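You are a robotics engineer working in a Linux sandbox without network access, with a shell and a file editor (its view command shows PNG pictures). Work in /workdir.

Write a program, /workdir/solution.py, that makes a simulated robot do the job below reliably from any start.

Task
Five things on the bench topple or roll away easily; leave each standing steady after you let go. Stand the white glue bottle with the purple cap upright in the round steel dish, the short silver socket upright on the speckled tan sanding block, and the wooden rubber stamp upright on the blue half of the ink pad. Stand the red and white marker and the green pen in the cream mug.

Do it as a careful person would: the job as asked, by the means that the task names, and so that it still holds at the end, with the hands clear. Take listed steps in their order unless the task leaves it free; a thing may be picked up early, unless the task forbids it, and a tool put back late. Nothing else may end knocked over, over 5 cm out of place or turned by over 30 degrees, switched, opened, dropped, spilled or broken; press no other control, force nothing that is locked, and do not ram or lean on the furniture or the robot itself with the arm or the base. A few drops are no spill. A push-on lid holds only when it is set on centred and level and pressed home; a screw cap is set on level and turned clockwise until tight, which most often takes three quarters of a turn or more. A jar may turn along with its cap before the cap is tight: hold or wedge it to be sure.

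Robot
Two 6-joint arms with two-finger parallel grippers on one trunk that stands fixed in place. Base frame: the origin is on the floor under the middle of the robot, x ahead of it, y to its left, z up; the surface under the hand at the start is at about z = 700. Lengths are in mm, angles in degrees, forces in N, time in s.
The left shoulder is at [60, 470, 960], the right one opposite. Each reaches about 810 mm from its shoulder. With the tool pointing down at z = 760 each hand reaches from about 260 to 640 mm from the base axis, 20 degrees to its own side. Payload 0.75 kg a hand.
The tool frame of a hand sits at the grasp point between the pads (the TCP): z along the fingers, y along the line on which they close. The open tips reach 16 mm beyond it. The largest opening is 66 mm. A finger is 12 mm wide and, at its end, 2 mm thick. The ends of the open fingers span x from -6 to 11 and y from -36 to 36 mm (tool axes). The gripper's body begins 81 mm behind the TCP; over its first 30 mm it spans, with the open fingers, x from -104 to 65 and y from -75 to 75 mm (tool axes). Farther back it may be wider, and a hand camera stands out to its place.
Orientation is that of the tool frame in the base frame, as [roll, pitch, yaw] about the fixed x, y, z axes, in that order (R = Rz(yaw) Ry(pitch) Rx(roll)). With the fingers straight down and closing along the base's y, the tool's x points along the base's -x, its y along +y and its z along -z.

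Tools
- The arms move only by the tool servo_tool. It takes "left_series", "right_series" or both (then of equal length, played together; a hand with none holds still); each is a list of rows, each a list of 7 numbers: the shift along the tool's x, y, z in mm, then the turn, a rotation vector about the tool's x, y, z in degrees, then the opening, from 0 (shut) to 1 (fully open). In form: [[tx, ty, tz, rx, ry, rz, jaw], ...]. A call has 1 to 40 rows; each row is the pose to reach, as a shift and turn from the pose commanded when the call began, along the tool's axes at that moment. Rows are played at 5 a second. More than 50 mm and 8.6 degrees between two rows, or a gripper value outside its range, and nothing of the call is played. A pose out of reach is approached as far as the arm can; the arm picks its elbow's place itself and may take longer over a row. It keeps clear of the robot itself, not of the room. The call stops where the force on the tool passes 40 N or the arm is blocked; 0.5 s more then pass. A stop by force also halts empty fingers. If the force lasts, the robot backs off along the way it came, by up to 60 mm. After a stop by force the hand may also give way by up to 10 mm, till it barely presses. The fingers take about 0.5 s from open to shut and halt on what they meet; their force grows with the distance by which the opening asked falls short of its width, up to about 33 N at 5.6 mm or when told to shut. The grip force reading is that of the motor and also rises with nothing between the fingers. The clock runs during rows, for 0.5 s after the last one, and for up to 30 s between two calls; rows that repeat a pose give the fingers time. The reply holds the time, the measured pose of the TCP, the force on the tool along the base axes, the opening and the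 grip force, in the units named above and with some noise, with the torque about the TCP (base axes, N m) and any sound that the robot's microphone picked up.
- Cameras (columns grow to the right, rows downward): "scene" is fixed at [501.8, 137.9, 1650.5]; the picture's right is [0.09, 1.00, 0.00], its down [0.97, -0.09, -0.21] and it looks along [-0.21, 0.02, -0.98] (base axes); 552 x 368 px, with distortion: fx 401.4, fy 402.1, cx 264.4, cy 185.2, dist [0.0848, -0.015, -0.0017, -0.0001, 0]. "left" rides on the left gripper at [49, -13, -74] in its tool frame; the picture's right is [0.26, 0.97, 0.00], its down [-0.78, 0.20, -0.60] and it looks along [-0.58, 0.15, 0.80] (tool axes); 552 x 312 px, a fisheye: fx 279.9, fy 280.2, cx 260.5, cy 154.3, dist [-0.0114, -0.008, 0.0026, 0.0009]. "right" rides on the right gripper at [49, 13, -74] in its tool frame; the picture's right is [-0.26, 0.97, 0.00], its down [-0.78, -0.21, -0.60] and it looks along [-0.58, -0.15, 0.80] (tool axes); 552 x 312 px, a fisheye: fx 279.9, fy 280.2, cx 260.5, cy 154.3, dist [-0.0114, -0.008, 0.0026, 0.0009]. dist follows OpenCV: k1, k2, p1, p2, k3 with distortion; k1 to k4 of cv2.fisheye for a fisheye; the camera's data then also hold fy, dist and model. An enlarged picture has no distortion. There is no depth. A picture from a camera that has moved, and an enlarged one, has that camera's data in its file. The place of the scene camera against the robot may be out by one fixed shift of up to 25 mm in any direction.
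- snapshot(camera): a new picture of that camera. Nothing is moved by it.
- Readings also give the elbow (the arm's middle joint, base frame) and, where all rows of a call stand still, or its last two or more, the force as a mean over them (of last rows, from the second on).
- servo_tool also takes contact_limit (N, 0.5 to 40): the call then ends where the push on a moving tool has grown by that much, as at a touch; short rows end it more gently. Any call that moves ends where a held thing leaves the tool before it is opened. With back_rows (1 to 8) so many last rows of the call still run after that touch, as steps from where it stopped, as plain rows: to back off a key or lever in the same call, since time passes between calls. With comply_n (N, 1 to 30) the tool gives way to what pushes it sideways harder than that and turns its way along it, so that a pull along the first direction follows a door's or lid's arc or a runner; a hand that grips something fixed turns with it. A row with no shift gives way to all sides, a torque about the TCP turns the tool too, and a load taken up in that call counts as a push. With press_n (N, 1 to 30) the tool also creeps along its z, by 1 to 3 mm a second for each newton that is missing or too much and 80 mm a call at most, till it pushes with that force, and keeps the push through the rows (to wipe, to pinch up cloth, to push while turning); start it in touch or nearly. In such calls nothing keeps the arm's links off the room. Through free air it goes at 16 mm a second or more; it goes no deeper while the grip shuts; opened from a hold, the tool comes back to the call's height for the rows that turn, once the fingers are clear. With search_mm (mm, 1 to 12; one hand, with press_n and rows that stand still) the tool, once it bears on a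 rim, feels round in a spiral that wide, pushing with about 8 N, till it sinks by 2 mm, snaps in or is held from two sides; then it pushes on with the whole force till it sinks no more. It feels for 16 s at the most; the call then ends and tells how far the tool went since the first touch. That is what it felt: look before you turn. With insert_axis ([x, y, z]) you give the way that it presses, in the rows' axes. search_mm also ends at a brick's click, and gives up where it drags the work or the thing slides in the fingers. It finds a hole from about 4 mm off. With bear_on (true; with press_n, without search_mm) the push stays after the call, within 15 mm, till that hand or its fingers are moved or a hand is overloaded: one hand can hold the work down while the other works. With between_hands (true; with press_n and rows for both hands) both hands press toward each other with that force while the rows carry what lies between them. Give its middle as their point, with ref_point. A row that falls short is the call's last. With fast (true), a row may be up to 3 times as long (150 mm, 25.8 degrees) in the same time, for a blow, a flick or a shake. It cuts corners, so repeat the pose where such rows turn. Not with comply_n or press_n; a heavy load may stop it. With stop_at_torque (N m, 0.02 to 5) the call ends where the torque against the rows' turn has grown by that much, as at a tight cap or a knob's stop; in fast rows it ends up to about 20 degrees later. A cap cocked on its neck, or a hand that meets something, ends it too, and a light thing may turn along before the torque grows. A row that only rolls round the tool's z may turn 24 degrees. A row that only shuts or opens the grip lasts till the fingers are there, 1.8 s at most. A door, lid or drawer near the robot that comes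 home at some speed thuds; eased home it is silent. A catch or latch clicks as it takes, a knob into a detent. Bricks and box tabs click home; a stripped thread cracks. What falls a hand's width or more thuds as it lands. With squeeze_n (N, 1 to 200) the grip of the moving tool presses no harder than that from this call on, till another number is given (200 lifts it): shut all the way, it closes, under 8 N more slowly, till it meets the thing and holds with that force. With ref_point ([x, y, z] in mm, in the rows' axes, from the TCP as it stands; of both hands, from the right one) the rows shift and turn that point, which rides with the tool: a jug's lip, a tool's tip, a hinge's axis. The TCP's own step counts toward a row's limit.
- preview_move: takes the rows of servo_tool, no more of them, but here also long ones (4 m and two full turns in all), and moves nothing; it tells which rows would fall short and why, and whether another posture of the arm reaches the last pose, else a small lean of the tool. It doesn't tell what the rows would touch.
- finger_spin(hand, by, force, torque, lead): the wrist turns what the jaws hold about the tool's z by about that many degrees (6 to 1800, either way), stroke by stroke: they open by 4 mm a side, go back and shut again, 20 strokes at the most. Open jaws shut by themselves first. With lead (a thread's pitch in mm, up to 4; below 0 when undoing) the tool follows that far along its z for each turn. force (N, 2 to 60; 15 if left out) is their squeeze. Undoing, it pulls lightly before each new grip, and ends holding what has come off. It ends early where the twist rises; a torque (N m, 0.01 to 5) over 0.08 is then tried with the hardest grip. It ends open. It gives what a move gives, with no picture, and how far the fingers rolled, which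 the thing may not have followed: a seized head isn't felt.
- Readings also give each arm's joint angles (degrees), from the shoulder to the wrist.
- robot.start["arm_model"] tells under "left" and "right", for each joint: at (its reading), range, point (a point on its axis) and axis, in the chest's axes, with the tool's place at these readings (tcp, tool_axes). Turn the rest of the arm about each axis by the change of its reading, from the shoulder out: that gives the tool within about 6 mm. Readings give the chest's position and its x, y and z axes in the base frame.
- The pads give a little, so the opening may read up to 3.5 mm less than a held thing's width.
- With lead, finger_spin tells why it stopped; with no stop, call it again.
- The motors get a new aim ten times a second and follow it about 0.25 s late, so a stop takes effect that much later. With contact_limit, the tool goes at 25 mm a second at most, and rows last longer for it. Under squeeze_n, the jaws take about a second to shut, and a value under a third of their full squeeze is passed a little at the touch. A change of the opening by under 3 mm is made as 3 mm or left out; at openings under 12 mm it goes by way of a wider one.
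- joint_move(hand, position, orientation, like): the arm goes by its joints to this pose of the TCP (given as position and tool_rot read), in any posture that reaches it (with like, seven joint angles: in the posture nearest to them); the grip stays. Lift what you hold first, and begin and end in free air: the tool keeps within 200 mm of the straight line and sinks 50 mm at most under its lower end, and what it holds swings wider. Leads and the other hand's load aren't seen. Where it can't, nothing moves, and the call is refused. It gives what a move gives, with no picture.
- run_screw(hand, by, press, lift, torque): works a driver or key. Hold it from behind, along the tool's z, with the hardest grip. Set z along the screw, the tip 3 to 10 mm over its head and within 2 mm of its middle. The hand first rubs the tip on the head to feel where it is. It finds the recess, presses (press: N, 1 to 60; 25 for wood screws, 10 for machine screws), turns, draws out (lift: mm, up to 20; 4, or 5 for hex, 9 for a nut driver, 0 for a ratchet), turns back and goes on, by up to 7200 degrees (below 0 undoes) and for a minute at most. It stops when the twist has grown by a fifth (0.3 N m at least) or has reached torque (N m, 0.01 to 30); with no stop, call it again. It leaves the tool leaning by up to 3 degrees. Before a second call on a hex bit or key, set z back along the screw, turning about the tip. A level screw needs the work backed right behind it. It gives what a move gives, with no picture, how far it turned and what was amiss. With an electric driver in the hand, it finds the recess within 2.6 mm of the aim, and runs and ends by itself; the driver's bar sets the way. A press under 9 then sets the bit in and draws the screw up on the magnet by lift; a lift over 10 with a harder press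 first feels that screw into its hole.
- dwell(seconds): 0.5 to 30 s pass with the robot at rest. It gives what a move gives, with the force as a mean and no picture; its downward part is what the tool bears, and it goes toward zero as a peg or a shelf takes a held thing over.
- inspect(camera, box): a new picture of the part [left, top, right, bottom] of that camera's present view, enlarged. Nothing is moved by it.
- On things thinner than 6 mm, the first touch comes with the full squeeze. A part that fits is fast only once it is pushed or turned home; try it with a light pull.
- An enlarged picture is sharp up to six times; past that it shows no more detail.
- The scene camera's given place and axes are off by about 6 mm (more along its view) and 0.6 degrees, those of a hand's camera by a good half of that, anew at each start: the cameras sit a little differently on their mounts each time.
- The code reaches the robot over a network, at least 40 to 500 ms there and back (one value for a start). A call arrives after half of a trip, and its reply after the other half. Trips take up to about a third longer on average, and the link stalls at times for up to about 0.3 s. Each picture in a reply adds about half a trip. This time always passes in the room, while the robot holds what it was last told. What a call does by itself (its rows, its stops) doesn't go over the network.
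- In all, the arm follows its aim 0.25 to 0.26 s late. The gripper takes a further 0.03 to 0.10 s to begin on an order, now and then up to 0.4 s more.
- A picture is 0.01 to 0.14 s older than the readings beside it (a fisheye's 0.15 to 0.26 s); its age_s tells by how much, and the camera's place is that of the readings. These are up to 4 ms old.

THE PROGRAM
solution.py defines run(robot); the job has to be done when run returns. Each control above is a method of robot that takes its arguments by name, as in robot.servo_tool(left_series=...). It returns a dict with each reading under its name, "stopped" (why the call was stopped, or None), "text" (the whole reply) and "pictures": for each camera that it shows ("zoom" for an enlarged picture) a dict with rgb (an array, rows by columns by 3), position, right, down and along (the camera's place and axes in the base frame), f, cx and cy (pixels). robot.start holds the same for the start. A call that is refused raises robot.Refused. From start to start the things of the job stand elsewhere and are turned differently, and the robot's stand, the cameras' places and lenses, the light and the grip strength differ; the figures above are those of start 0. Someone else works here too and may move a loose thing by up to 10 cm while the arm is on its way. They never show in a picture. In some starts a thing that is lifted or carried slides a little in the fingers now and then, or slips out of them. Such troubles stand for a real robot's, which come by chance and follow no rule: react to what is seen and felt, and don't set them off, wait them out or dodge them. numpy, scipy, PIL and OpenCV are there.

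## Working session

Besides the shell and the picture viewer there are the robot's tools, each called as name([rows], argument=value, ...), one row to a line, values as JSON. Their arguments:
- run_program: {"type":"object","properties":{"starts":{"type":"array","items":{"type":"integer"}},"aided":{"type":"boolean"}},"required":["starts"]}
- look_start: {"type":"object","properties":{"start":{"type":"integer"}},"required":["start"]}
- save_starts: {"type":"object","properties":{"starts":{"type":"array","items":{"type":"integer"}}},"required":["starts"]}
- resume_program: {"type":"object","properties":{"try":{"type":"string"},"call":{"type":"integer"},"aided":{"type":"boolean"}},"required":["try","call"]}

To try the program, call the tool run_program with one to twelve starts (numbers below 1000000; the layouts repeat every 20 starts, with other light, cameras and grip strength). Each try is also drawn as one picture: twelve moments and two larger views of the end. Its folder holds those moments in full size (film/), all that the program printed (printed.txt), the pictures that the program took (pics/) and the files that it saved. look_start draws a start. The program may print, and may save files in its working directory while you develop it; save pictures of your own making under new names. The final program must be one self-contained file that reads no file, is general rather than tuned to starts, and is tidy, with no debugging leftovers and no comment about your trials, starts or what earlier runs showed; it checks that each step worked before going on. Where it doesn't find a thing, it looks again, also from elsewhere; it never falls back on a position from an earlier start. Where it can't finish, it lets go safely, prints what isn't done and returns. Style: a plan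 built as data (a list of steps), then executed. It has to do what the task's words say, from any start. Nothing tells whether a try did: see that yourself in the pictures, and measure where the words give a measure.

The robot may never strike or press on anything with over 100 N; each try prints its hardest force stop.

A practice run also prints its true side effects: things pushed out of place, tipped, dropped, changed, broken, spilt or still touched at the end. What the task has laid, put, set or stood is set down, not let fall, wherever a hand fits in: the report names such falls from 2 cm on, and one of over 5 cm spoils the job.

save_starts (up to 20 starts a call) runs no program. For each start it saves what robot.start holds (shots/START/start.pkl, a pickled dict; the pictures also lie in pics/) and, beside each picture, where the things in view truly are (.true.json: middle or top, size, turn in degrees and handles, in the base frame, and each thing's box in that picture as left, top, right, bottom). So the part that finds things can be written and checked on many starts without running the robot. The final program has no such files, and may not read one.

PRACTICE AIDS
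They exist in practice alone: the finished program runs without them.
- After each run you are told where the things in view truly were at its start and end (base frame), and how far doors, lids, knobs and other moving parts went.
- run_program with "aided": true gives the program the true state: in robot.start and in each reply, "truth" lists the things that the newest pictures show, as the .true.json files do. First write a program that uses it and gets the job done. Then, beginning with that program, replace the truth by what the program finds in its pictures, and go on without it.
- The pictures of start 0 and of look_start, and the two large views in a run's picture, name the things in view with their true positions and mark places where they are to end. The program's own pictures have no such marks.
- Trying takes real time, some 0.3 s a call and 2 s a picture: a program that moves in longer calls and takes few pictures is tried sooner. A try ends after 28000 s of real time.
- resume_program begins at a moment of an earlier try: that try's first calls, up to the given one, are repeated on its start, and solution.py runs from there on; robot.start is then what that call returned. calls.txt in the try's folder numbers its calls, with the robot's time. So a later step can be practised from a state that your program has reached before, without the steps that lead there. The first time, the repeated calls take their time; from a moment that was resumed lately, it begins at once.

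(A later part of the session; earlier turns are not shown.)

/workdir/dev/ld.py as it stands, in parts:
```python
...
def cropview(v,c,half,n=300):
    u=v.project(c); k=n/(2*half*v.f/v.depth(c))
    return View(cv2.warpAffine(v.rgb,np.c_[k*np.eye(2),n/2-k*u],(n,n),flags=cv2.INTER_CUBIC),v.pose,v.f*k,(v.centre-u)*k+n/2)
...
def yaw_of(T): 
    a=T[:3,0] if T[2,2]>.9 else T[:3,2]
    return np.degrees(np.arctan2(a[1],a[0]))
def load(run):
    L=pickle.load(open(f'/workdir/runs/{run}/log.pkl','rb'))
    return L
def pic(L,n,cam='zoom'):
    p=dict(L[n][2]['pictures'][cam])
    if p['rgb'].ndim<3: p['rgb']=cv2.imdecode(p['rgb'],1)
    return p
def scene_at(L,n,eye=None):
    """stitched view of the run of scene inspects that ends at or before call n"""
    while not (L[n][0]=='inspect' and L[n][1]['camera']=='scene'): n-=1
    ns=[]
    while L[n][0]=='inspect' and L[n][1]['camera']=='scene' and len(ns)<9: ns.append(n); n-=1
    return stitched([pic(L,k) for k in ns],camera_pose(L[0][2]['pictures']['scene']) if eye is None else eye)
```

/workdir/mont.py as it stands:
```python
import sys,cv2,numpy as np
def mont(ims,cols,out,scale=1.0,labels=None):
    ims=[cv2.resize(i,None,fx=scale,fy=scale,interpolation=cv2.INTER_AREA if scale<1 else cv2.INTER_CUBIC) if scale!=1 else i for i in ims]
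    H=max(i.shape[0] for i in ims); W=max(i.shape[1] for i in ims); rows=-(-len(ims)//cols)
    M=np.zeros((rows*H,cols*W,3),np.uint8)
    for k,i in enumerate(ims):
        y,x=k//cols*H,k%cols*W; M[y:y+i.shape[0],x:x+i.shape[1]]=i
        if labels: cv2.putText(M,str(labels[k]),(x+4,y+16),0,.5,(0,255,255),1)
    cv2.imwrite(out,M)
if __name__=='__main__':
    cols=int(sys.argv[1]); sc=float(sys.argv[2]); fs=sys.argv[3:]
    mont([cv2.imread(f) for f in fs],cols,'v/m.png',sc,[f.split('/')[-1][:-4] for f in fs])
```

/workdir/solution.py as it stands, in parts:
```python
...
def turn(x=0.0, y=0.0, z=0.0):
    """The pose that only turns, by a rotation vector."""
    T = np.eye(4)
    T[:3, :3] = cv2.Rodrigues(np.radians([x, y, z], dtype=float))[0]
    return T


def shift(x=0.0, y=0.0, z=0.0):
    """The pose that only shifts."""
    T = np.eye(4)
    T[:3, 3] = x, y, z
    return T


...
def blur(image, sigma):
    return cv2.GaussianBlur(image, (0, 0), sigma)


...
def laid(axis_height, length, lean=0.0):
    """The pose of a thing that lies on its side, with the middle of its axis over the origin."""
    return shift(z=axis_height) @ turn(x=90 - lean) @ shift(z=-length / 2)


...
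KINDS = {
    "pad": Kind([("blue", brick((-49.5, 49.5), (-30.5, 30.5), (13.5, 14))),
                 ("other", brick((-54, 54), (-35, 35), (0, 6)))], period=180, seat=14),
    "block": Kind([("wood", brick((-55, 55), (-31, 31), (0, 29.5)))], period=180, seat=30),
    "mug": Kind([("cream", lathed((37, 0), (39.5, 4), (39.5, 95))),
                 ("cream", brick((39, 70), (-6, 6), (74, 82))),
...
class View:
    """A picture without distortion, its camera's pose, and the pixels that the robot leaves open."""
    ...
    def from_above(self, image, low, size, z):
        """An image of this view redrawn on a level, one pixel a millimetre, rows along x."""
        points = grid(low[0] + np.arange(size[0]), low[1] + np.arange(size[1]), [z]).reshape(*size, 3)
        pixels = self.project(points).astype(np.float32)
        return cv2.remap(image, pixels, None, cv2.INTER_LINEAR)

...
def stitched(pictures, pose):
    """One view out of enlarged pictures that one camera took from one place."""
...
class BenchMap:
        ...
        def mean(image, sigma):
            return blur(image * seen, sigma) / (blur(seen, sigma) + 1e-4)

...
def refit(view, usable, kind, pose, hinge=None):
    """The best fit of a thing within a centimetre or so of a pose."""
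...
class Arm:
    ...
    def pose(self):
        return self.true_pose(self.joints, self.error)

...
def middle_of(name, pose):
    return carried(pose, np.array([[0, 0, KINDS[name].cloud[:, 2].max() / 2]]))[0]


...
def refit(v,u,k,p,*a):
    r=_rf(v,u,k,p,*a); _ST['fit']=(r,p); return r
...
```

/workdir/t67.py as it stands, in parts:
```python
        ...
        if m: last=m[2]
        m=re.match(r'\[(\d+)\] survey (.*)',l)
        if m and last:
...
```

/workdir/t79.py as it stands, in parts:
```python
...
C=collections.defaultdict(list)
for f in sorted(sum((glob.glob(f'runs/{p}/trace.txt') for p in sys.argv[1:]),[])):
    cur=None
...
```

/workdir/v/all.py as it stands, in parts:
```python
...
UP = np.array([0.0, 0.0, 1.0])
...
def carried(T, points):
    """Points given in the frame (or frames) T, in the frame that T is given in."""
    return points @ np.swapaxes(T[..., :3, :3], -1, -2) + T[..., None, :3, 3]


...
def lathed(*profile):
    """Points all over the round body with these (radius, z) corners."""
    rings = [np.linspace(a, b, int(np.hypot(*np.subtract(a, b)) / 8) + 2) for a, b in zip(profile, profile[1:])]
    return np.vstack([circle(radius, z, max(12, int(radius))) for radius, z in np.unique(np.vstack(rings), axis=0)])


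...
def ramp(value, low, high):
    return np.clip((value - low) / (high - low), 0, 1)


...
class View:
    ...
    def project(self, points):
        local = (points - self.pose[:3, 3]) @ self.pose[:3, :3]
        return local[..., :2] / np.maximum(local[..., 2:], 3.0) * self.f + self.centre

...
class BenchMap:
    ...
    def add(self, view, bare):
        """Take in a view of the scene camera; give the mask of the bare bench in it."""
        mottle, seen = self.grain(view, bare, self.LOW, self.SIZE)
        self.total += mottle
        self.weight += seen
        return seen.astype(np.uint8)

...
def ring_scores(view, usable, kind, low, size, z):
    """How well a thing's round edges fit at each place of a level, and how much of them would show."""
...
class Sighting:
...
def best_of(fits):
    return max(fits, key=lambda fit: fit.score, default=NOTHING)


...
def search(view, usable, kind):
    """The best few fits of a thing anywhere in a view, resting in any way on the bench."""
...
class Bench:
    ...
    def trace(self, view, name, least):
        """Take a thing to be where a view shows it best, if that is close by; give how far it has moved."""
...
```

run_program(starts=[2,4,6,7,10,11,13,14], aided=true)

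```text
start 2: the program crashed; ended at 5 s after 10 calls; force stops 0; side effects: none; picture: runs/029_start2/film.png
truly, at the start (base frame, mm): glue bottle middle [355.0, -84.0, 787.0], turned -157.0 degrees; screw dish top [500.0, -40.0, 714.0], turned -90.0 degrees; 19 mm socket middle [321.0, 33.0, 714.0], turned 127.0 degrees; sanding block middle [550.0, 100.0, 715.0], turned -90.0 degrees; rubber stamp middle [572.0, 227.0, 739.0], turned 44.0 degrees; ink pad top [459.0, 226.0, 714.0], turned 23.0 degrees; marker pen middle [279.0, 131.0, 709.0], turned -158.0 degrees; mug middle [438.0, 120.0, 747.0], turned 0.0 degrees; pen middle [279.0, 308.0, 705.0], turned 5.0 degrees; steel parts dish middle [500.0, -40.0, 721.0], turned -90.0 degrees; ink pad middle [445.0, 259.0, 708.0], turned 23.0 degrees; spray bottle middle [530.0, -260.0, 835.0], turned 10.0 degrees; spare plate screw middle [494.0, -142.0, 704.0], turned -70.0 degrees; spare plate screw middle [478.0, -204.0, 704.0], turned 170.0 degrees
truly, at the end (base frame, mm): glue bottle middle [355.0, -84.0, 787.0], turned -157.0 degrees; screw dish top [500.0, -40.0, 714.0], turned -90.0 degrees; 19 mm socket middle [321.0, 33.0, 714.0], turned 127.0 degrees; sanding block middle [550.0, 100.0, 715.0], turned -90.0 degrees; rubber stamp middle [572.0, 227.0, 739.0], turned 44.0 degrees; ink pad top [459.0, 226.0, 714.0], turned 23.0 degrees; marker pen middle [279.0, 131.0, 709.0], turned -158.0 degrees; mug middle [438.0, 120.0, 747.0], turned 0.0 degrees; pen middle [279.0, 308.0, 705.0], turned 5.0 degrees
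calls 10 time 3.7 real 67
Traceback (most recent call last):
  File "solution.py", line 1813, in run
    try: _run(_Rec(robot))
         ~~~~^^^^^^^^^^^^^
  File "solution.py", line 1845, in _run
    raise SystemError('data only')
SystemError: data only

start 4: the program crashed; ended at 308 s after 155 calls; force stops 0; side effects: socket tipped; picture: runs/029_start4/film.png
truly, at the start (base frame, mm): glue bottle middle [253.0, -164.0, 787.0], turned -32.0 degrees; screw dish top [500.0, -40.0, 714.0], turned -90.0 degrees; 19 mm socket middle [324.0, 150.0, 714.0], turned 97.0 degrees; sanding block middle [550.0, 100.0, 715.0], turned -90.0 degrees; rubber stamp middle [583.0, 231.0, 739.0], turned -139.0 degrees; ink pad top [316.0, 350.0, 714.0], turned -88.0 degrees; marker pen middle [278.0, -34.0, 709.0], turned 98.0 degrees; mug middle [438.0, 120.0, 747.0], turned 0.0 degrees; pen middle [362.0, 224.0, 705.0], turned -16.0 degrees; spray bottle trigger middle [494.0, -266.0, 925.0], turned to -0.0 degrees (shut 0.0, open 20.0); steel parts dish middle [500.0, -40.0, 721.0], turned -90.0 degrees; spare plate screw middle [494.0, -142.0, 704.0], turned -70.0 degrees; spray bottle middle [530.0, -260.0, 835.0], turned 10.0 degrees; spare plate screw middle [478.0, -204.0, 704.0], turned 170.0 degrees; spare plate screw middle [524.0, -158.0, 704.0], turned 40.0 degrees; ink pad middle [352.0, 352.0, 708.0], turned -88.0 degrees
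truly, at the end (base frame, mm): glue bottle middle [253.0, -164.0, 787.0], turned -32.0 degrees; screw dish top [500.0, -40.0, 714.0], turned -90.0 degrees; 19 mm socket middle [552.0, 98.0, 741.0], turned 110.0 degrees; sanding block middle [550.0, 100.0, 715.0], turned -90.0 degrees; rubber stamp middle [583.0, 231.0, 739.0], turned -139.0 degrees; ink pad top [316.0, 350.0, 714.0], turned -88.0 degrees; marker pen middle [278.0, -34.0, 709.0], turned 98.0 degrees; mug middle [438.0, 120.0, 747.0], turned 0.0 degrees; pen middle [362.0, 224.0, 705.0], turned -16.0 degrees
truly, parts that move: spray bottle trigger turns from 0 (shut) to 20 (open) degrees: -0 at the start, -0 to -0 on the way, -0 at the end; parts drawer slides from 0 (shut) to 330 (open) mm: 0 at the start, 0 to 0 on the way, 0 at the end; tool drawer slides from 0 (shut) to 330 (open) mm: 0 at the start, 0 to 0 on the way, 0 at the end; spare castor wheel turns from 0 (shut) to 360 (open) degrees: -0 at the start, -0 to -0 on the way, -0 at the end
calls 155 time 305.4 real 619
Traceback (most recent call last):
  File "solution.py", line 1813, in run
    try: _run(_Rec(robot))
         ~~~~^^^^^^^^^^^^^
  File "solution.py", line 1845, in _run
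    raise SystemError('data only')
SystemError: data only

start 6: the program crashed; ended at 6 s after 9 calls; force stops 0; side effects: none; picture: runs/029_start6/film.png
truly, at the start (base frame, mm): glue bottle middle [308.0, -159.0, 787.0], turned -89.0 degrees; screw dish top [500.0, -40.0, 714.0], turned -90.0 degrees; 19 mm socket middle [342.0, 59.0, 714.0], turned 178.0 degrees; sanding block middle [550.0, 100.0, 715.0], turned -90.0 degrees; rubber stamp middle [538.0, 210.0, 739.0], turned 150.0 degrees; ink pad top [307.0, 434.0, 714.0], turned -103.0 degrees; marker pen middle [237.0, -31.0, 709.0], turned -85.0 degrees; mug middle [428.0, 143.0, 747.0], turned 174.0 degrees; pen middle [272.0, 179.0, 705.0], turned -161.0 degrees; spray bottle trigger middle [494.0, -266.0, 925.0], turned to -0.0 degrees (shut 0.0, open 20.0); steel parts dish middle [500.0, -40.0, 721.0], turned -90.0 degrees; spray bottle middle [530.0, -260.0, 835.0], turned 10.0 degrees; spare plate screw middle [494.0, -142.0, 704.0], turned -70.0 degrees; spare plate screw middle [478.0, -204.0, 704.0], turned 170.0 degrees; spare plate screw middle [524.0, -158.0, 704.0], turned 40.0 degrees; ink pad middle [342.0, 426.0, 708.0], turned -103.0 degrees
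truly, at the end (base frame, mm): glue bottle middle [308.0, -159.0, 787.0], turned -89.0 degrees; screw dish top [500.0, -40.0, 714.0], turned -90.0 degrees; 19 mm socket middle [342.0, 59.0, 714.0], turned 178.0 degrees; sanding block middle [550.0, 100.0, 715.0], turned -90.0 degrees; rubber stamp middle [538.0, 210.0, 739.0], turned 150.0 degrees; ink pad top [307.0, 434.0, 714.0], turned -103.0 degrees; marker pen middle [237.0, -31.0, 709.0], turned -85.0 degrees; mug middle [428.0, 143.0, 747.0], turned 174.0 degrees; pen middle [272.0, 179.0, 705.0], turned -161.0 degrees
truly, parts that move: spray bottle trigger turns from 0 (shut) to 20 (open) degrees: -0 at the start, -0 to -0 on the way, -0 at the end; spare castor wheel turns from 0 (shut) to 360 (open) degrees: -0 at the start, -0 to -0 on the way, -0 at the end
calls 9 time 4.3 real 61
Traceback (most recent call last):
  File "solution.py", line 1813, in run
    try: _run(_Rec(robot))
         ~~~~^^^^^^^^^^^^^
  File "solution.py", line 1845, in _run
    raise SystemError('data only')
SystemError: data only

start 7: the program crashed; ended at 8 s after 10 calls; force stops 0; side effects: none; picture: runs/029_start7/film.png
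truly, at the start (base frame, mm): glue bottle middle [414.0, -279.0, 787.0], turned 20.0 degrees; screw dish top [550.0, -240.0, 714.0], turned -90.0 degrees; 19 mm socket middle [423.0, -181.0, 714.0], turned -107.0 degrees; sanding block middle [600.0, -100.0, 715.0], turned -90.0 degrees; rubber stamp middle [575.0, 55.0, 739.0], turned 122.0 degrees; ink pad top [471.0, 133.0, 714.0], turned 92.0 degrees; marker pen middle [298.0, -234.0, 709.0], turned 94.0 degrees; mug middle [417.0, -75.0, 747.0], turned -177.0 degrees; pen middle [399.0, -2.0, 705.0], turned 4.0 degrees; spray bottle trigger middle [544.0, -466.0, 925.0], turned to -0.0 degrees (shut 0.0, open 20.0); ink pad middle [435.0, 131.0, 708.0], turned 92.0 degrees; spray bottle middle [580.0, -460.0, 835.0], turned 10.0 degrees; spare plate screw middle [544.0, -342.0, 704.0], turned -70.0 degrees; steel parts dish middle [550.0, -240.0, 721.0], turned -90.0 degrees; spare plate screw middle [528.0, -404.0, 704.0], turned 170.0 degrees; spare plate screw middle [574.0, -358.0, 704.0], turned 40.0 degrees
truly, at the end (base frame, mm): glue bottle middle [414.0, -279.0, 787.0], turned 20.0 degrees; screw dish top [550.0, -240.0, 714.0], turned -90.0 degrees; 19 mm socket middle [423.0, -181.0, 714.0], turned -107.0 degrees; sanding block middle [600.0, -100.0, 715.0], turned -90.0 degrees; rubber stamp middle [575.0, 55.0, 739.0], turned 122.0 degrees; ink pad top [471.0, 133.0, 714.0], turned 92.0 degrees; marker pen middle [298.0, -234.0, 709.0], turned 94.0 degrees; mug middle [417.0, -75.0, 747.0], turned -177.0 degrees; pen middle [399.0, -2.0, 705.0], turned 4.0 degrees
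truly, parts that move: spray bottle trigger turns from 0 (shut) to 20 (open) degrees: -0 at the start, -0 to -0 on the way, -0 at the end
calls 10 time 4.5 real 70
Traceback (most recent call last):
  File "solution.py", line 1813, in run
    try: _run(_Rec(robot))
         ~~~~^^^^^^^^^^^^^
  File "solution.py", line 1845, in _run
    raise SystemError('data only')
SystemError: data only

start 10: the program crashed; ended at 8 s after 8 calls; force stops 0; side effects: none; picture: runs/029_start10/film.png
truly, at the start (base frame, mm): glue bottle middle [276.0, -343.0, 787.0], turned 144.0 degrees; screw dish top [500.0, -290.0, 714.0], turned -90.0 degrees; 19 mm socket middle [339.0, -185.0, 714.0], turned 96.0 degrees; sanding block middle [550.0, -150.0, 715.0], turned -90.0 degrees; rubber stamp middle [502.0, 37.0, 739.0], turned -143.0 degrees; ink pad top [357.0, 113.0, 714.0], turned 90.0 degrees; marker pen middle [244.0, -184.0, 709.0], turned -34.0 degrees; mug middle [418.0, -82.0, 747.0], turned -163.0 degrees; pen middle [258.0, -101.0, 705.0], turned -13.0 degrees; ink pad middle [321.0, 113.0, 708.0], turned 90.0 degrees; spray bottle trigger middle [494.0, -516.0, 925.0], turned to -0.0 degrees (shut 0.0, open 20.0); steel parts dish middle [500.0, -290.0, 721.0], turned -90.0 degrees
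truly, at the end (base frame, mm): glue bottle middle [276.0, -343.0, 787.0], turned 144.0 degrees; screw dish top [500.0, -290.0, 714.0], turned -90.0 degrees; 19 mm socket middle [339.0, -185.0, 714.0], turned 96.0 degrees; sanding block middle [550.0, -150.0, 715.0], turned -90.0 degrees; rubber stamp middle [502.0, 37.0, 739.0], turned -143.0 degrees; ink pad top [357.0, 113.0, 714.0], turned 90.0 degrees; marker pen middle [244.0, -184.0, 709.0], turned -34.0 degrees; mug middle [418.0, -82.0, 747.0], turned -163.0 degrees; pen middle [258.0, -101.0, 705.0], turned -13.0 degrees
truly, parts that move: spray bottle trigger turns from 0 (shut) to 20 (open) degrees: -0 at the start, -0 to -0 on the way, -0 at the end
calls 8 time 4.4 real 70
Traceback (most recent call last):
  File "solution.py", line 1813, in run
    try: _run(_Rec(robot))
         ~~~~^^^^^^^^^^^^^
  File "solution.py", line 1845, in _run
    raise SystemError('data only')
SystemError: data only

start 11: the program crashed; ended at 5 s after 9 calls; force stops 0; side effects: none; picture: runs/029_start11/film.png
truly, at the start (base frame, mm): glue bottle middle [334.0, -290.0, 787.0], turned 85.0 degrees; screw dish top [500.0, -290.0, 714.0], turned -90.0 degrees; 19 mm socket middle [373.0, -199.0, 714.0], turned 62.0 degrees; sanding block middle [550.0, -150.0, 715.0], turned -90.0 degrees; rubber stamp middle [562.0, -21.0, 739.0], turned -155.0 degrees; ink pad top [398.0, 138.0, 714.0], turned -58.0 degrees; marker pen middle [277.0, -253.0, 709.0], turned -86.0 degrees; mug middle [395.0, -47.0, 747.0], turned -27.0 degrees; pen middle [265.0, -11.0, 705.0], turned -80.0 degrees; spray bottle trigger middle [494.0, -516.0, 925.0], turned to -0.0 degrees (shut 0.0, open 20.0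); spray bottle middle [530.0, -510.0, 835.0], turned 10.0 degrees; steel parts dish middle [500.0, -290.0, 721.0], turned -90.0 degrees; spare plate screw middle [493.0, -392.0, 704.0], turned -70.0 degrees; spare plate screw middle [478.0, -454.0, 704.0], turned 170.0 degrees; ink pad middle [429.0, 157.0, 708.0], turned -58.0 degrees; spare plate screw middle [524.0, -408.0, 704.0], turned 40.0 degrees
truly, at the end (base frame, mm): glue bottle middle [334.0, -290.0, 787.0], turned 85.0 degrees; screw dish top [500.0, -290.0, 714.0], turned -90.0 degrees; 19 mm socket middle [373.0, -199.0, 714.0], turned 62.0 degrees; sanding block middle [550.0, -150.0, 715.0], turned -90.0 degrees; rubber stamp middle [562.0, -21.0, 739.0], turned -155.0 degrees; ink pad top [398.0, 138.0, 714.0], turned -58.0 degrees; marker pen middle [277.0, -253.0, 709.0], turned -86.0 degrees; mug middle [395.0, -47.0, 747.0], turned -27.0 degrees; pen middle [265.0, -11.0, 705.0], turned -80.0 degrees
truly, parts that move: spray bottle trigger turns from 0 (shut) to 20 (open) degrees: -0 at the start, -0 to -0 on the way, -0 at the end
calls 9 time 4.1 real 68
Traceback (most recent call last):
  File "solution.py", line 1813, in run
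    try: _run(_Rec(robot))
         ~~~~^^^^^^^^^^^^^
  File "solution.py", line 1845, in _run
    raise SystemError('data only')
SystemError: data only

start 13: the program crashed; ended at 10 s after 10 calls; force stops 0; side effects: none; picture: runs/029_start13/film.png
truly, at the start (base frame, mm): glue bottle middle [378.0, -66.0, 787.0], turned -37.0 degrees; screw dish top [512.0, 5.0, 714.0], turned 1.0 degrees; 19 mm socket middle [486.0, 183.0, 714.0], turned -97.0 degrees; sanding block middle [600.0, 150.0, 715.0], turned -90.0 degrees; rubber stamp middle [575.0, 336.0, 739.0], turned 4.0 degrees; ink pad top [400.0, 388.0, 714.0], turned -74.0 degrees; marker pen middle [375.0, 51.0, 709.0], turned 90.0 degrees; mug middle [418.0, 210.0, 747.0], turned -88.0 degrees; pen middle [264.0, 281.0, 705.0], turned -86.0 degrees; spray bottle trigger middle [544.0, -216.0, 925.0], turned to -0.0 degrees (shut 0.0, open 20.0); steel parts dish middle [512.0, 5.0, 721.0], turned 1.0 degrees; spray bottle middle [580.0, -210.0, 835.0], turned 10.0 degrees; spare plate screw middle [544.0, -92.0, 704.0], turned -70.0 degrees; spare plate screw middle [528.0, -154.0, 704.0], turned 170.0 degrees; spare plate screw middle [574.0, -108.0, 704.0], turned 40.0 degrees; ink pad middle [435.0, 398.0, 708.0], turned -74.0 degrees
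truly, at the end (base frame, mm): glue bottle middle [378.0, -66.0, 787.0], turned -37.0 degrees; screw dish top [512.0, 5.0, 714.0], turned 1.0 degrees; 19 mm socket middle [486.0, 183.0, 714.0], turned -97.0 degrees; sanding block middle [600.0, 150.0, 715.0], turned -90.0 degrees; rubber stamp middle [575.0, 336.0, 739.0], turned 4.0 degrees; ink pad top [400.0, 388.0, 714.0], turned -74.0 degrees; marker pen middle [375.0, 51.0, 709.0], turned 90.0 degrees; mug middle [418.0, 210.0, 747.0], turned -88.0 degrees; pen middle [264.0, 281.0, 705.0], turned -86.0 degrees
truly, parts that move: spray bottle trigger turns from 0 (shut) to 20 (open) degrees: -0 at the start, -0 to -0 on the way, -0 at the end; spare castor wheel turns from 0 (shut) to 360 (open) degrees: -0 at the start, -0 to -0 on the way, -0 at the end
calls 10 time 5.0 real 62
Traceback (most recent call last):
  File "solution.py", line 1813, in run
    try: _run(_Rec(robot))
         ~~~~^^^^^^^^^^^^^
  File "solution.py", line 1845, in _run
    raise SystemError('data only')
SystemError: data only

start 14: the program crashed; ended at 310 s after 160 calls; force stops 0; side effects: socket tipped; picture: runs/029_start14/film.png
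truly, at the start (base frame, mm): glue bottle middle [270.0, -348.0, 787.0], turned 36.0 degrees; screw dish top [500.0, -240.0, 714.0], turned -90.0 degrees; 19 mm socket middle [384.0, -301.0, 714.0], turned -73.0 degrees; sanding block middle [550.0, -100.0, 715.0], turned -90.0 degrees; rubber stamp middle [503.0, 70.0, 739.0], turned 99.0 degrees; ink pad top [375.0, 228.0, 714.0], turned -164.0 degrees; marker pen middle [325.0, -92.0, 709.0], turned 83.0 degrees; mug middle [419.0, -82.0, 747.0], turned 65.0 degrees; pen middle [247.0, 2.0, 705.0], turned 121.0 degrees; spray bottle trigger middle [494.0, -466.0, 925.0], turned to -0.0 degrees (shut 0.0, open 20.0); steel parts dish middle [500.0, -240.0, 721.0], turned -90.0 degrees; spray bottle middle [530.0, -460.0, 835.0], turned 10.0 degrees; spare plate screw middle [494.0, -342.0, 704.0], turned -70.0 degrees; ink pad middle [385.0, 193.0, 708.0], turned -164.0 degrees; spare plate screw middle [524.0, -358.0, 704.0], turned 40.0 degrees; spare plate screw middle [478.0, -404.0, 704.0], turned 170.0 degrees
truly, at the end (base frame, mm): glue bottle middle [270.0, -348.0, 787.0], turned 36.0 degrees; screw dish top [500.0, -240.0, 714.0], turned -90.0 degrees; 19 mm socket middle [549.0, -111.0, 741.0], turned -44.0 degrees; sanding block middle [550.0, -100.0, 715.0], turned -90.0 degrees; rubber stamp middle [503.0, 70.0, 739.0], turned 99.0 degrees; ink pad top [375.0, 228.0, 714.0], turned -164.0 degrees; marker pen middle [325.0, -92.0, 709.0], turned 83.0 degrees; mug middle [419.0, -82.0, 747.0], turned 65.0 degrees; pen middle [247.0, 2.0, 705.0], turned 121.0 degrees
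truly, parts that move: spray bottle trigger turns from 0 (shut) to 20 (open) degrees: -0 at the start, -0 to -0 on the way, -0 at the end; spare castor wheel turns from 0 (shut) to 360 (open) degrees: -0 at the start, -0 to -0 on the way, -0 at the end; parts drawer slides from 0 (shut) to 330 (open) mm: 0 at the start, 0 to 0 on the way, 0 at the end
calls 160 time 309.2 real 636
Traceback (most recent call last):
  File "solution.py", line 1813, in run
    try: _run(_Rec(robot))
         ~~~~^^^^^^^^^^^^^
  File "solution.py", line 1845, in _run
    raise SystemError('data only')
SystemError: data only
```

```bash
cd /workdir && cp v/solution_028.py solution.py; cat > t94.py <<'E'
exec(open('dev/ld.py').read())
D=[]
def first_scene(L,eye):
    n=1
    while L[n][0]!='inspect': n+=1
    while L[n+1][0]=='inspect' and L[n+1][1]['camera']=='scene': n+=1
    return scene_at(L,n,eye)
def full_at(L,n,eye,count): return stitched([pic(L,k) for k in range(n-count+1,n+1)],eye)
for run in ['027_start0','029_start4','029_start14']:
    L=load(run); eye=L[0][2]['eye']
    for n,(c,k,o) in enumerate(L):
        if 'laid' in o:
            v=scene_at(L,n,eye); D.append(dict(run=run,n=n,rgb=v.rgb,pose=v.pose,f=v.f,centre=v.centre,laid=o['laid']))
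L=load('026_start79'); eye=L[0][2]['eye']
for n,p in ((87,(361,-131)),(len(L)-1,(355,-127))):
    v=scene_at(L,n,eye); D.append(dict(run='026_start79',n=n,rgb=v.rgb,pose=v.pose,f=v.f,centre=v.centre,laid=shift(*p,700)@turn(z=73)@laid(11.5,28)))
pickle.dump(D,open('v/lying.pkl','wb'))
E
python3 t94.py; cat > t95.py <<'E'
exec(open('dev/ld.py').read())
D=pickle.load(open('v/lying.pkl','rb')); rows=[]
for d in D:
    v=View(d['rgb'],d['pose'],d['f'],d['centre']); m=middle_of('socket',d['laid']); low=m[:2].round()-32
    rgb=v.from_above(v.rgb,low,(64,64),m[2]); big=v.from_above(v.rgb,low-30,(124,124),m[2])
    bg=cv2.medianBlur(big,41)[30:-30,30:-30]
    dl=np.log(blur(rgb.astype(np.float32),.6)+10)-np.log(bg+np.float32(10))
    g=dl.mean(2); tint=np.abs(dl[...,0]-dl[...,2])
    ink=cv2.morphologyEx(g,cv2.MORPH_BLACKHAT,np.ones((5,5)))
    sl=np.hypot(cv2.Sobel(g,-1,1,0),cv2.Sobel(g,-1,0,1))/8
    def G(x): return cv2.cvtColor((np.clip(x,0,1)*255).astype(np.uint8),cv2.COLOR_GRAY2BGR)
    col=[rgb[:,:,::-1].copy(),G(g+.5),G(tint*2),G(ink*3),G(sl*6)]
    col=[cv2.resize(c,(128,128),interpolation=cv2.INTER_CUBIC) for c in col]
    a=d['laid'][:2,2]; cv2.arrowedLine(col[0],(20,20),(int(20+a[1]*16),int(20+a[0]*16)),(0,255,255),1,tipLength=.4)
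    rows.append(np.vstack(col)); print(d['run'],d['n'],round(v.f/(v.pose[2,3]-700),2),round(refit(v,v.open,KINDS['socket'],shift(*middle_of('socket',d['laid']@shift(z=-7))[:2],m[2]-11.5)).score,2),end=' | ')
cv2.imwrite('v/m.png',np.hstack(rows))
E
python3 t95.py
```

```text
027_start0 62 1.18 0.47 | 027_start0 110 1.18 0.54 | 027_start0 157 1.18 0.48 | 027_start0 206 1.18 0.52 | 029_start4 63 1.26 0.44 | 029_start4 109 1.26 0.44 | 029_start4 155 1.26 0.62 | 029_start14 62 1.04 0.4 | 029_start14 110 1.04 0.42 | 029_start14 160 1.04 0.62 | 026_start79 87 0.92 0.55 | 026_start79 396 0.92 0.1 | 
```

View /workdir/v/m.png

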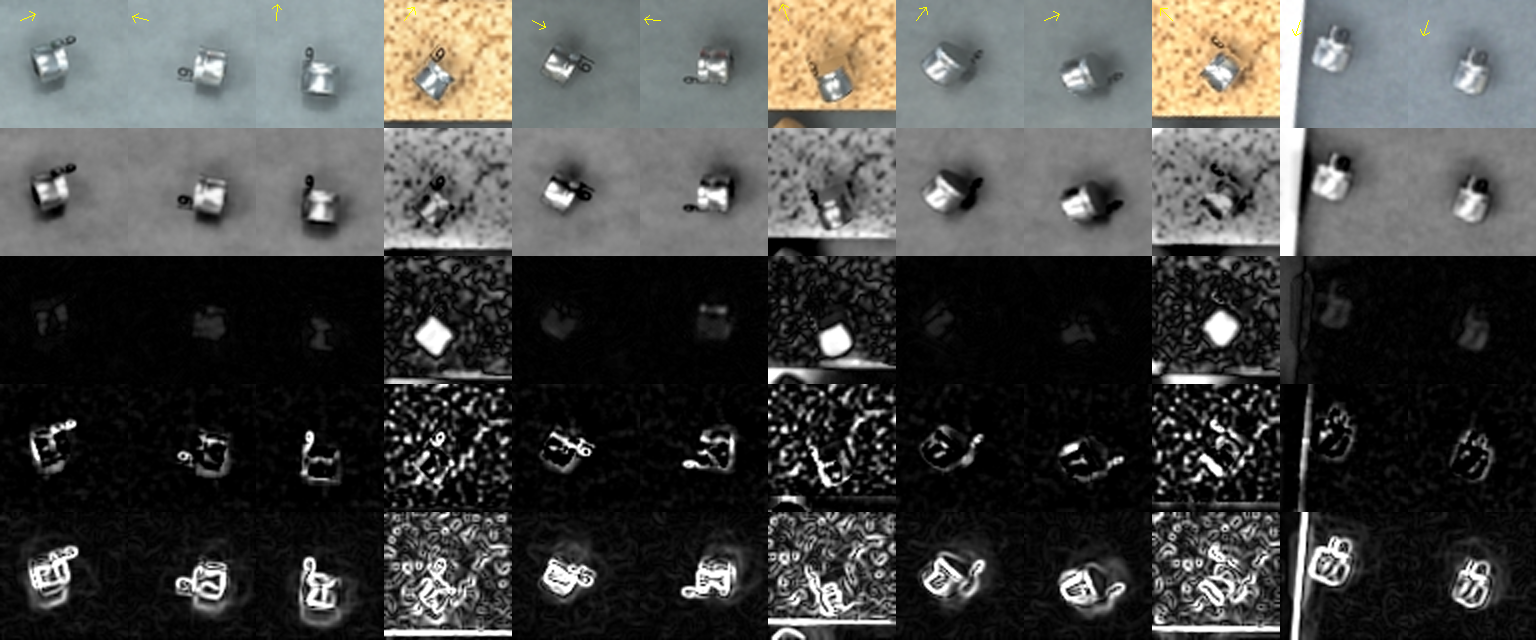

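```bash
cd /workdir && cat > dev/top.py <<'E'
def toppled(view, usable, pose):
    """The best fit of the socket on its side, about where its top seems to be if it stands at a pose.
    Lying, it shows a streaky steel body, and its size in dark print beyond the upper end of that."""
    frame = pose[:2, 3].round() - 30, (61, 61), pose[2, 3] + 14
    level = blur(np.log(view.from_above(view.rgb, *frame) + np.float32(10)), 0.6)
    grey, tan = level.mean(2), ramp(level[..., 0] - level[..., 2], 0.2, 0.4)
    slope = np.hypot(cv2.Sobel(grey, -1, 1, 0), cv2.Sobel(grey, -1, 0, 1)) / 8
    streaks = (1 - tan) * ramp(slope, P[0], P[1])
    dark = ramp(cv2.morphologyEx(grey, cv2.MORPH_BLACKHAT, np.ones((5, 5))) - P[4] * tan, P[2], P[3])
    offset = np.add.outer(np.arange(-21, 22), 1j * np.arange(-21, 22))
    fits = []
    for angle in range(0, 360, 10):
        spun = offset * np.exp(-1j * np.radians(angle))
        along, across = spun.real, np.abs(spun.imag)
        body = (np.abs(along) < 7.5) & (across < 9.5)
        beside = (along > -13) & (along < 8) & (across < 15) & ((along < -9.5) | (across > 11.5))
        label = (along > 10) & (along < 20) & (across < 14)
        scores = (cv2.filter2D(streaks, -1, body / body.sum() - beside / beside.sum())
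                  + P[5] * np.tanh(cv2.filter2D(dark, -1, label / P[6])))[22:39, 22:39]
        place = frame[0] + 22 + np.unravel_index(scores.argmax(), scores.shape)
        lying = shift(*place, pose[2, 3]) @ turn(z=angle) @ shift(7) @ turn(z=90) @ laid(11.5, 28)
        fits.append(Sighting(lying, scores.max(), 1.0))
    return best_of(fits)
P=[0.02,0.07,0.08,0.3,0.25,0.3,25]
def core(view,pose):
    frame = pose[:2, 3] - 10, (21, 21), pose[2, 3] + 14
    grey = blur(np.log(view.from_above(view.rgb, *frame) + np.float32(10)), 0.6).mean(2)
    slope = np.hypot(cv2.Sobel(grey, -1, 1, 0), cv2.Sobel(grey, -1, 0, 1)) / 8
    return np.median(slope[6:15,6:15])
E
cat > t96.py <<'E'
exec(open('dev/ld.py').read()); exec(open('dev/top.py').read())
D=pickle.load(open('v/lying.pkl','rb')); K=KINDS['socket']
for d in D[-2:]: d['laid']=shift(*middle_of('socket',d['laid'])[:2]+(-12,-6),700)@turn(z=253)@laid(11.5,28)
ims=[]
for d in D:
    v=View(d['rgb'],d['pose'],d['f'],d['centre']); m=middle_of('socket',d['laid']); z=m[2]-11.5
    sc,_=ring_scores(v,v.open,K,m[:2].round()-20,(41,41),z); p=shift(*(m[:2].round()-20+np.unravel_index(sc.argmax(),sc.shape)),z)
    rank=[i for i,f in enumerate(search(v,v.open,K)) if np.linalg.norm(v.project(f.pose[:3,3]+14*UP)-v.project(p[:3,3]+14*UP))<6]
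    f=toppled(v,v.open,p); e=(yaw_of(f.pose)-yaw_of(d['laid'])+180)%360-180
    print(d['run'],d['n'],f'ring {sc.max():.2f} rank {rank} core {core(v,p):.3f} lying {f.score:.2f} err {e:.0f}',middle_of('socket',f.pose)-m)
    w=cropview(v,m,30,200); im=w.rgb[:,:,::-1].copy(); u=w.project(carried(f.pose,np.outer([0,28],UP))).astype(int)
    cv2.polylines(im,[cv2.convexHull(w.project(carried(f.pose,lathed((9.3,0),(9.3,14)))).astype(np.int32))],True,(0,255,255),1); cv2.arrowedLine(im,tuple(u[0]),tuple(u[1]),(0,0,255),1); ims.append(im)
cv2.imwrite('v/m.png',np.vstack([np.hstack(ims[i:i+6]) for i in range(0,len(ims),6)]))
E
python3 t96.py
cat > t97.py <<'E'
exec(open('dev/ld.py').read())
import re
U=[]
for d in sorted(glob.glob('runs/02[126]_start*')):
    run=d[5:]; L=load(run); eye=L[0][2]['eye']; S=[l for l in open(d+'/trace.txt') if '] survey ' in l]
    seen=set()
    for l in S:
        n=int(l[1:l.index(']')]); m=re.search(r'socket\[([-\d ]+)\]',l)
        if not m: continue
        p=np.array(m[1].split(),float); key=p[2]>730
        if key in seen: continue
        seen.add(key); v=scene_at(L,n,eye); u=v.project(p).astype(int)-70; u=u.clip(0)
        U.append(dict(run=run,n=n,rgb=v.rgb[u[1]:u[1]+140,u[0]:u[0]+140].copy(),pose=v.pose,f=v.f,centre=v.centre-u,at=shift(*p-14*UP)))
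pickle.dump(U,open('v/upright.pkl','wb')); print(len(U))
E
time python3 t97.py
```

```text
027_start0 62 ring 0.47 rank [] core 0.079 lying 1.05 err 81 [-0.02 -9.04  0.  ]
027_start0 110 ring 0.54 rank [4] core 0.116 lying 0.92 err -49 [4.31 6.13 0.  ]
027_start0 157 ring 0.48 rank [] core 0.077 lying 0.90 err 14 [ 9.3  -2.39  0.  ]
027_start0 206 ring 0.52 rank [3] core 0.114 lying 0.81 err -0 [ 1.48 -3.41  0.  ]
029_start4 63 ring 0.44 rank [] core 0.148 lying 0.97 err 70 [-2.13 -3.88  0.  ]
029_start4 109 ring 0.44 rank [] core 0.104 lying 1.00 err 71 [5.66 4.79 0.  ]
029_start4 155 ring 0.62 rank [1] core 0.111 lying 0.63 err 100 [ 8.3  -0.76  0.  ]
029_start14 62 ring 0.40 rank [] core 0.111 lying 0.93 err -80 [ 1.44 -2.29  0.  ]
029_start14 110 ring 0.52 rank [] core 0.036 lying 0.73 err 120 [4.59 2.89 0.  ]
029_start14 160 ring 0.62 rank [3] core 0.108 lying 0.75 err -76 [-3.55  5.88  0.  ]
026_start79 87 ring 0.55 rank [5] core 0.092 lying 0.81 err 177 [5.58 0.61 0.  ]
026_start79 396 ring 0.42 rank [] core 0.092 lying 0.84 err -3 [13.42  8.39  0.  ]
59
real	0m11.532s
user	0m12.370s
sys	0m1.117s
```

View /workdir/v/m.png

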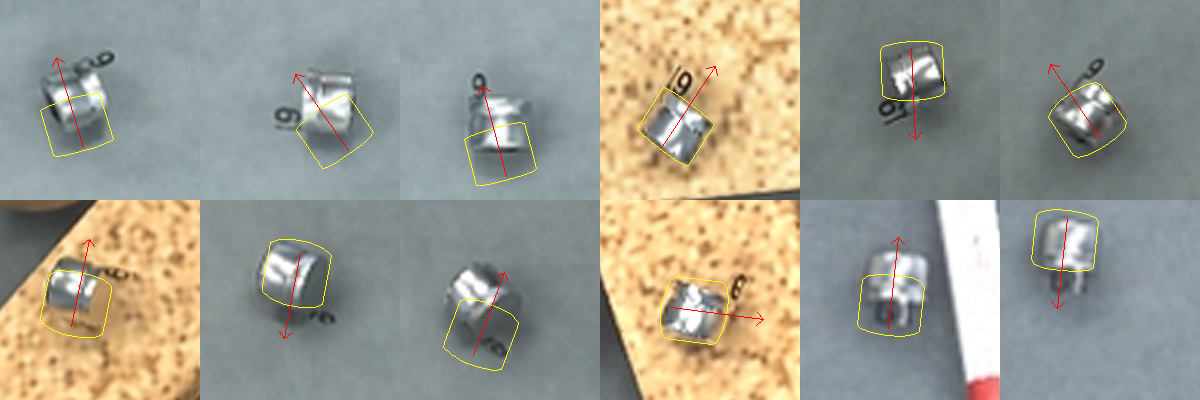

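```bash
cd /workdir && cat > dev/top.py <<'E'
def maps(view, frame):
    level = blur(np.log(view.from_above(view.rgb, *frame) + np.float32(10)), 0.6)
    grey, tan = level.mean(2), level[..., 0] - level[..., 2]
    grey, tan = grey - np.median(grey), ramp(tan, 0.2, 0.4)
    slope = (cv2.Sobel(grey, -1, 0, 1) + 1j * cv2.Sobel(grey, -1, 1, 0)) / 8
    edge = slope ** 2 / (np.abs(slope) ** 2 + P[0] ** 2)
    steel = (1 - tan) * np.maximum(ramp(grey, 0.03, 0.2), np.median(tan))
    dark = cv2.morphologyEx(grey, cv2.MORPH_BLACKHAT, np.ones((5, 5)))
    dark = blur(ramp(dark, 0.06, 0.4) * (1 - cv2.dilate(np.float32(blur(steel,1.5)>0.5), np.ones((5, 5)))), 2.5)
    return edge, steel, dark
def toppled(view, usable, pose):
    frame = pose[:2, 3].round() - 36, (73, 73), pose[2, 3] + 11.5
    edge, steel, dark = maps(view, frame)
    lean = (pose[:2, 3] - view.pose[:2, 3]) @ (1, 1j) / (view.pose[2, 3] - pose[2, 3])
    offset = np.add.outer(np.arange(-16, 17), 1j * np.arange(-16, 17)) - 5 * lean
    fits = []
    for angle in range(0, 360, 10):
        way = np.exp(1j * np.radians(angle))
        along, across = np.abs((offset / way).real), np.abs((offset / way).imag)
        body = (along < 7) * (across < 9)
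        beside = (along < 12) * (across < 14) * ~body
        outline = np.exp(-(along - 7) ** 2 / 3) * (across < 8) - (along < 6) * (P[1] * body + np.exp(-(across - 9) ** 2 / 3))
        a = cv2.filter2D(steel, -1, body / body.sum() - beside / beside.sum())
        b = cv2.filter2D((edge / way ** 2).real, -1, outline / np.abs(outline).sum())
        rolls = np.radians(np.arange(0, 360, 30))
        spots = way * (P[4] + 11.5j * np.sin(rolls)) + 11.5 * np.cos(rolls) * lean
        c = np.max([np.roll(dark, (-round(s.real), -round(s.imag)), (0, 1)) for s in spots], 0)
        scores = (a + P[2] * b + P[3] * c)[28:45, 28:45]; ij = np.unravel_index(scores.argmax(), scores.shape)
        place = frame[0] + 28 + ij
        lying = shift(*place, pose[2, 3]) @ turn(z=angle) @ shift(7) @ turn(z=90) @ laid(11.5, 28)
        fits.append(Sighting(lying, scores.max(), np.array([x[28:45,28:45][ij] for x in (a,b,c)])))
    S=np.array([f.score for f in fits]); k=S.argmax(); global MARGIN; MARGIN=S[k]-np.roll(S,-k)[5:-4].max()
    return best_of(fits)
P=[0.04,0.3,1.0,1.0,14.5]
def core(view,pose):
    frame = pose[:2, 3] - 10, (21, 21), pose[2, 3] + 14
    grey = blur(np.log(view.from_above(view.rgb, *frame) + np.float32(10)), 0.6).mean(2)
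    slope = np.hypot(cv2.Sobel(grey, -1, 1, 0), cv2.Sobel(grey, -1, 0, 1)) / 8
    return np.median(slope[6:15,6:15])
E
sed -i "s/rank {rank} //; s/^    rank=.*//; s/,middle_of('socket',f.pose)-m)/,(middle_of('socket',f.pose)-m)[:2].round(),f.shown,round(MARGIN,2))/" t96.py; cat >> t96.py <<'E'
U=pickle.load(open('v/upright.pkl','rb')); R=[]
for d in U:
    v=View(d['rgb'],d['pose'],d['f'],d['centre']); r=refit(v,v.open,K,d['at']); f=toppled(v,v.open,r.pose); R.append([d['at'][2,3],r.score,core(v,r.pose),f.score,*f.shown])
R=np.array(R)
for z in (0,1):
    X=R[(R[:,0]>715)==z]; print(z,len(X),'\n',np.percentile(X[:,1:],[0,10,50,90,100],axis=0).round(3))
E
python3 t96.py
```

```text
027_start0 62 ring 0.47 core 0.079 lying 0.89 err 1 [-6. -1.] [0.27 0.27 0.35] 0.09
027_start0 110 ring 0.54 core 0.116 lying 0.99 err 11 [7. 1.] [0.37 0.47 0.15] 0.14
027_start0 157 ring 0.48 core 0.077 lying 0.98 err 4 [ 0. -1.] [0.34 0.32 0.31] 0.17
027_start0 206 ring 0.52 core 0.114 lying 1.45 err -0 [ 1. -3.] [0.83 0.34 0.28] 0.09
029_start4 63 ring 0.44 core 0.148 lying 0.95 err 10 [ 4. -3.] [0.35 0.33 0.26] 0.1
029_start4 109 ring 0.44 core 0.104 lying 1.00 err 1 [-1. -2.] [0.4 0.3 0.3] 0.18
029_start4 155 ring 0.62 core 0.111 lying 1.27 err -0 [ 1. -0.] [0.71 0.28 0.27] 0.16
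029_start14 62 ring 0.40 core 0.111 lying 1.07 err 0 [-5. -5.] [0.49 0.39 0.19] 0.18
029_start14 110 ring 0.52 core 0.036 lying 0.49 err 20 [5. 9.] [0.17 0.15 0.18] 0.01
029_start14 160 ring 0.62 core 0.108 lying 1.38 err 4 [-2. -2.] [0.77 0.26 0.35] 0.16
026_start79 87 ring 0.55 core 0.092 lying 1.16 err -3 [-1.  2.] [0.59 0.51 0.06] 0.03
026_start79 396 ring 0.42 core 0.092 lying 0.90 err -3 [11.  8.] [0.45 0.37 0.08] 0.08
0 30 
 [[0.74 0.   0.62 0.41 0.21 0.  ]
 [0.84 0.   1.06 0.67 0.34 0.05]
 [0.91 0.   1.27 0.81 0.38 0.09]
 [0.94 0.01 1.33 0.82 0.41 0.14]
 [0.95 0.01 1.43 0.83 0.45 0.19]]
1 29 
 [[0.88 0.   0.48 0.19 0.09 0.1 ]
 [0.9  0.   0.88 0.48 0.17 0.16]
 [0.92 0.   1.23 0.8  0.26 0.2 ]
 [0.94 0.01 1.37 0.81 0.33 0.25]
 [0.94 0.01 1.4  0.82 0.36 0.26]]
```

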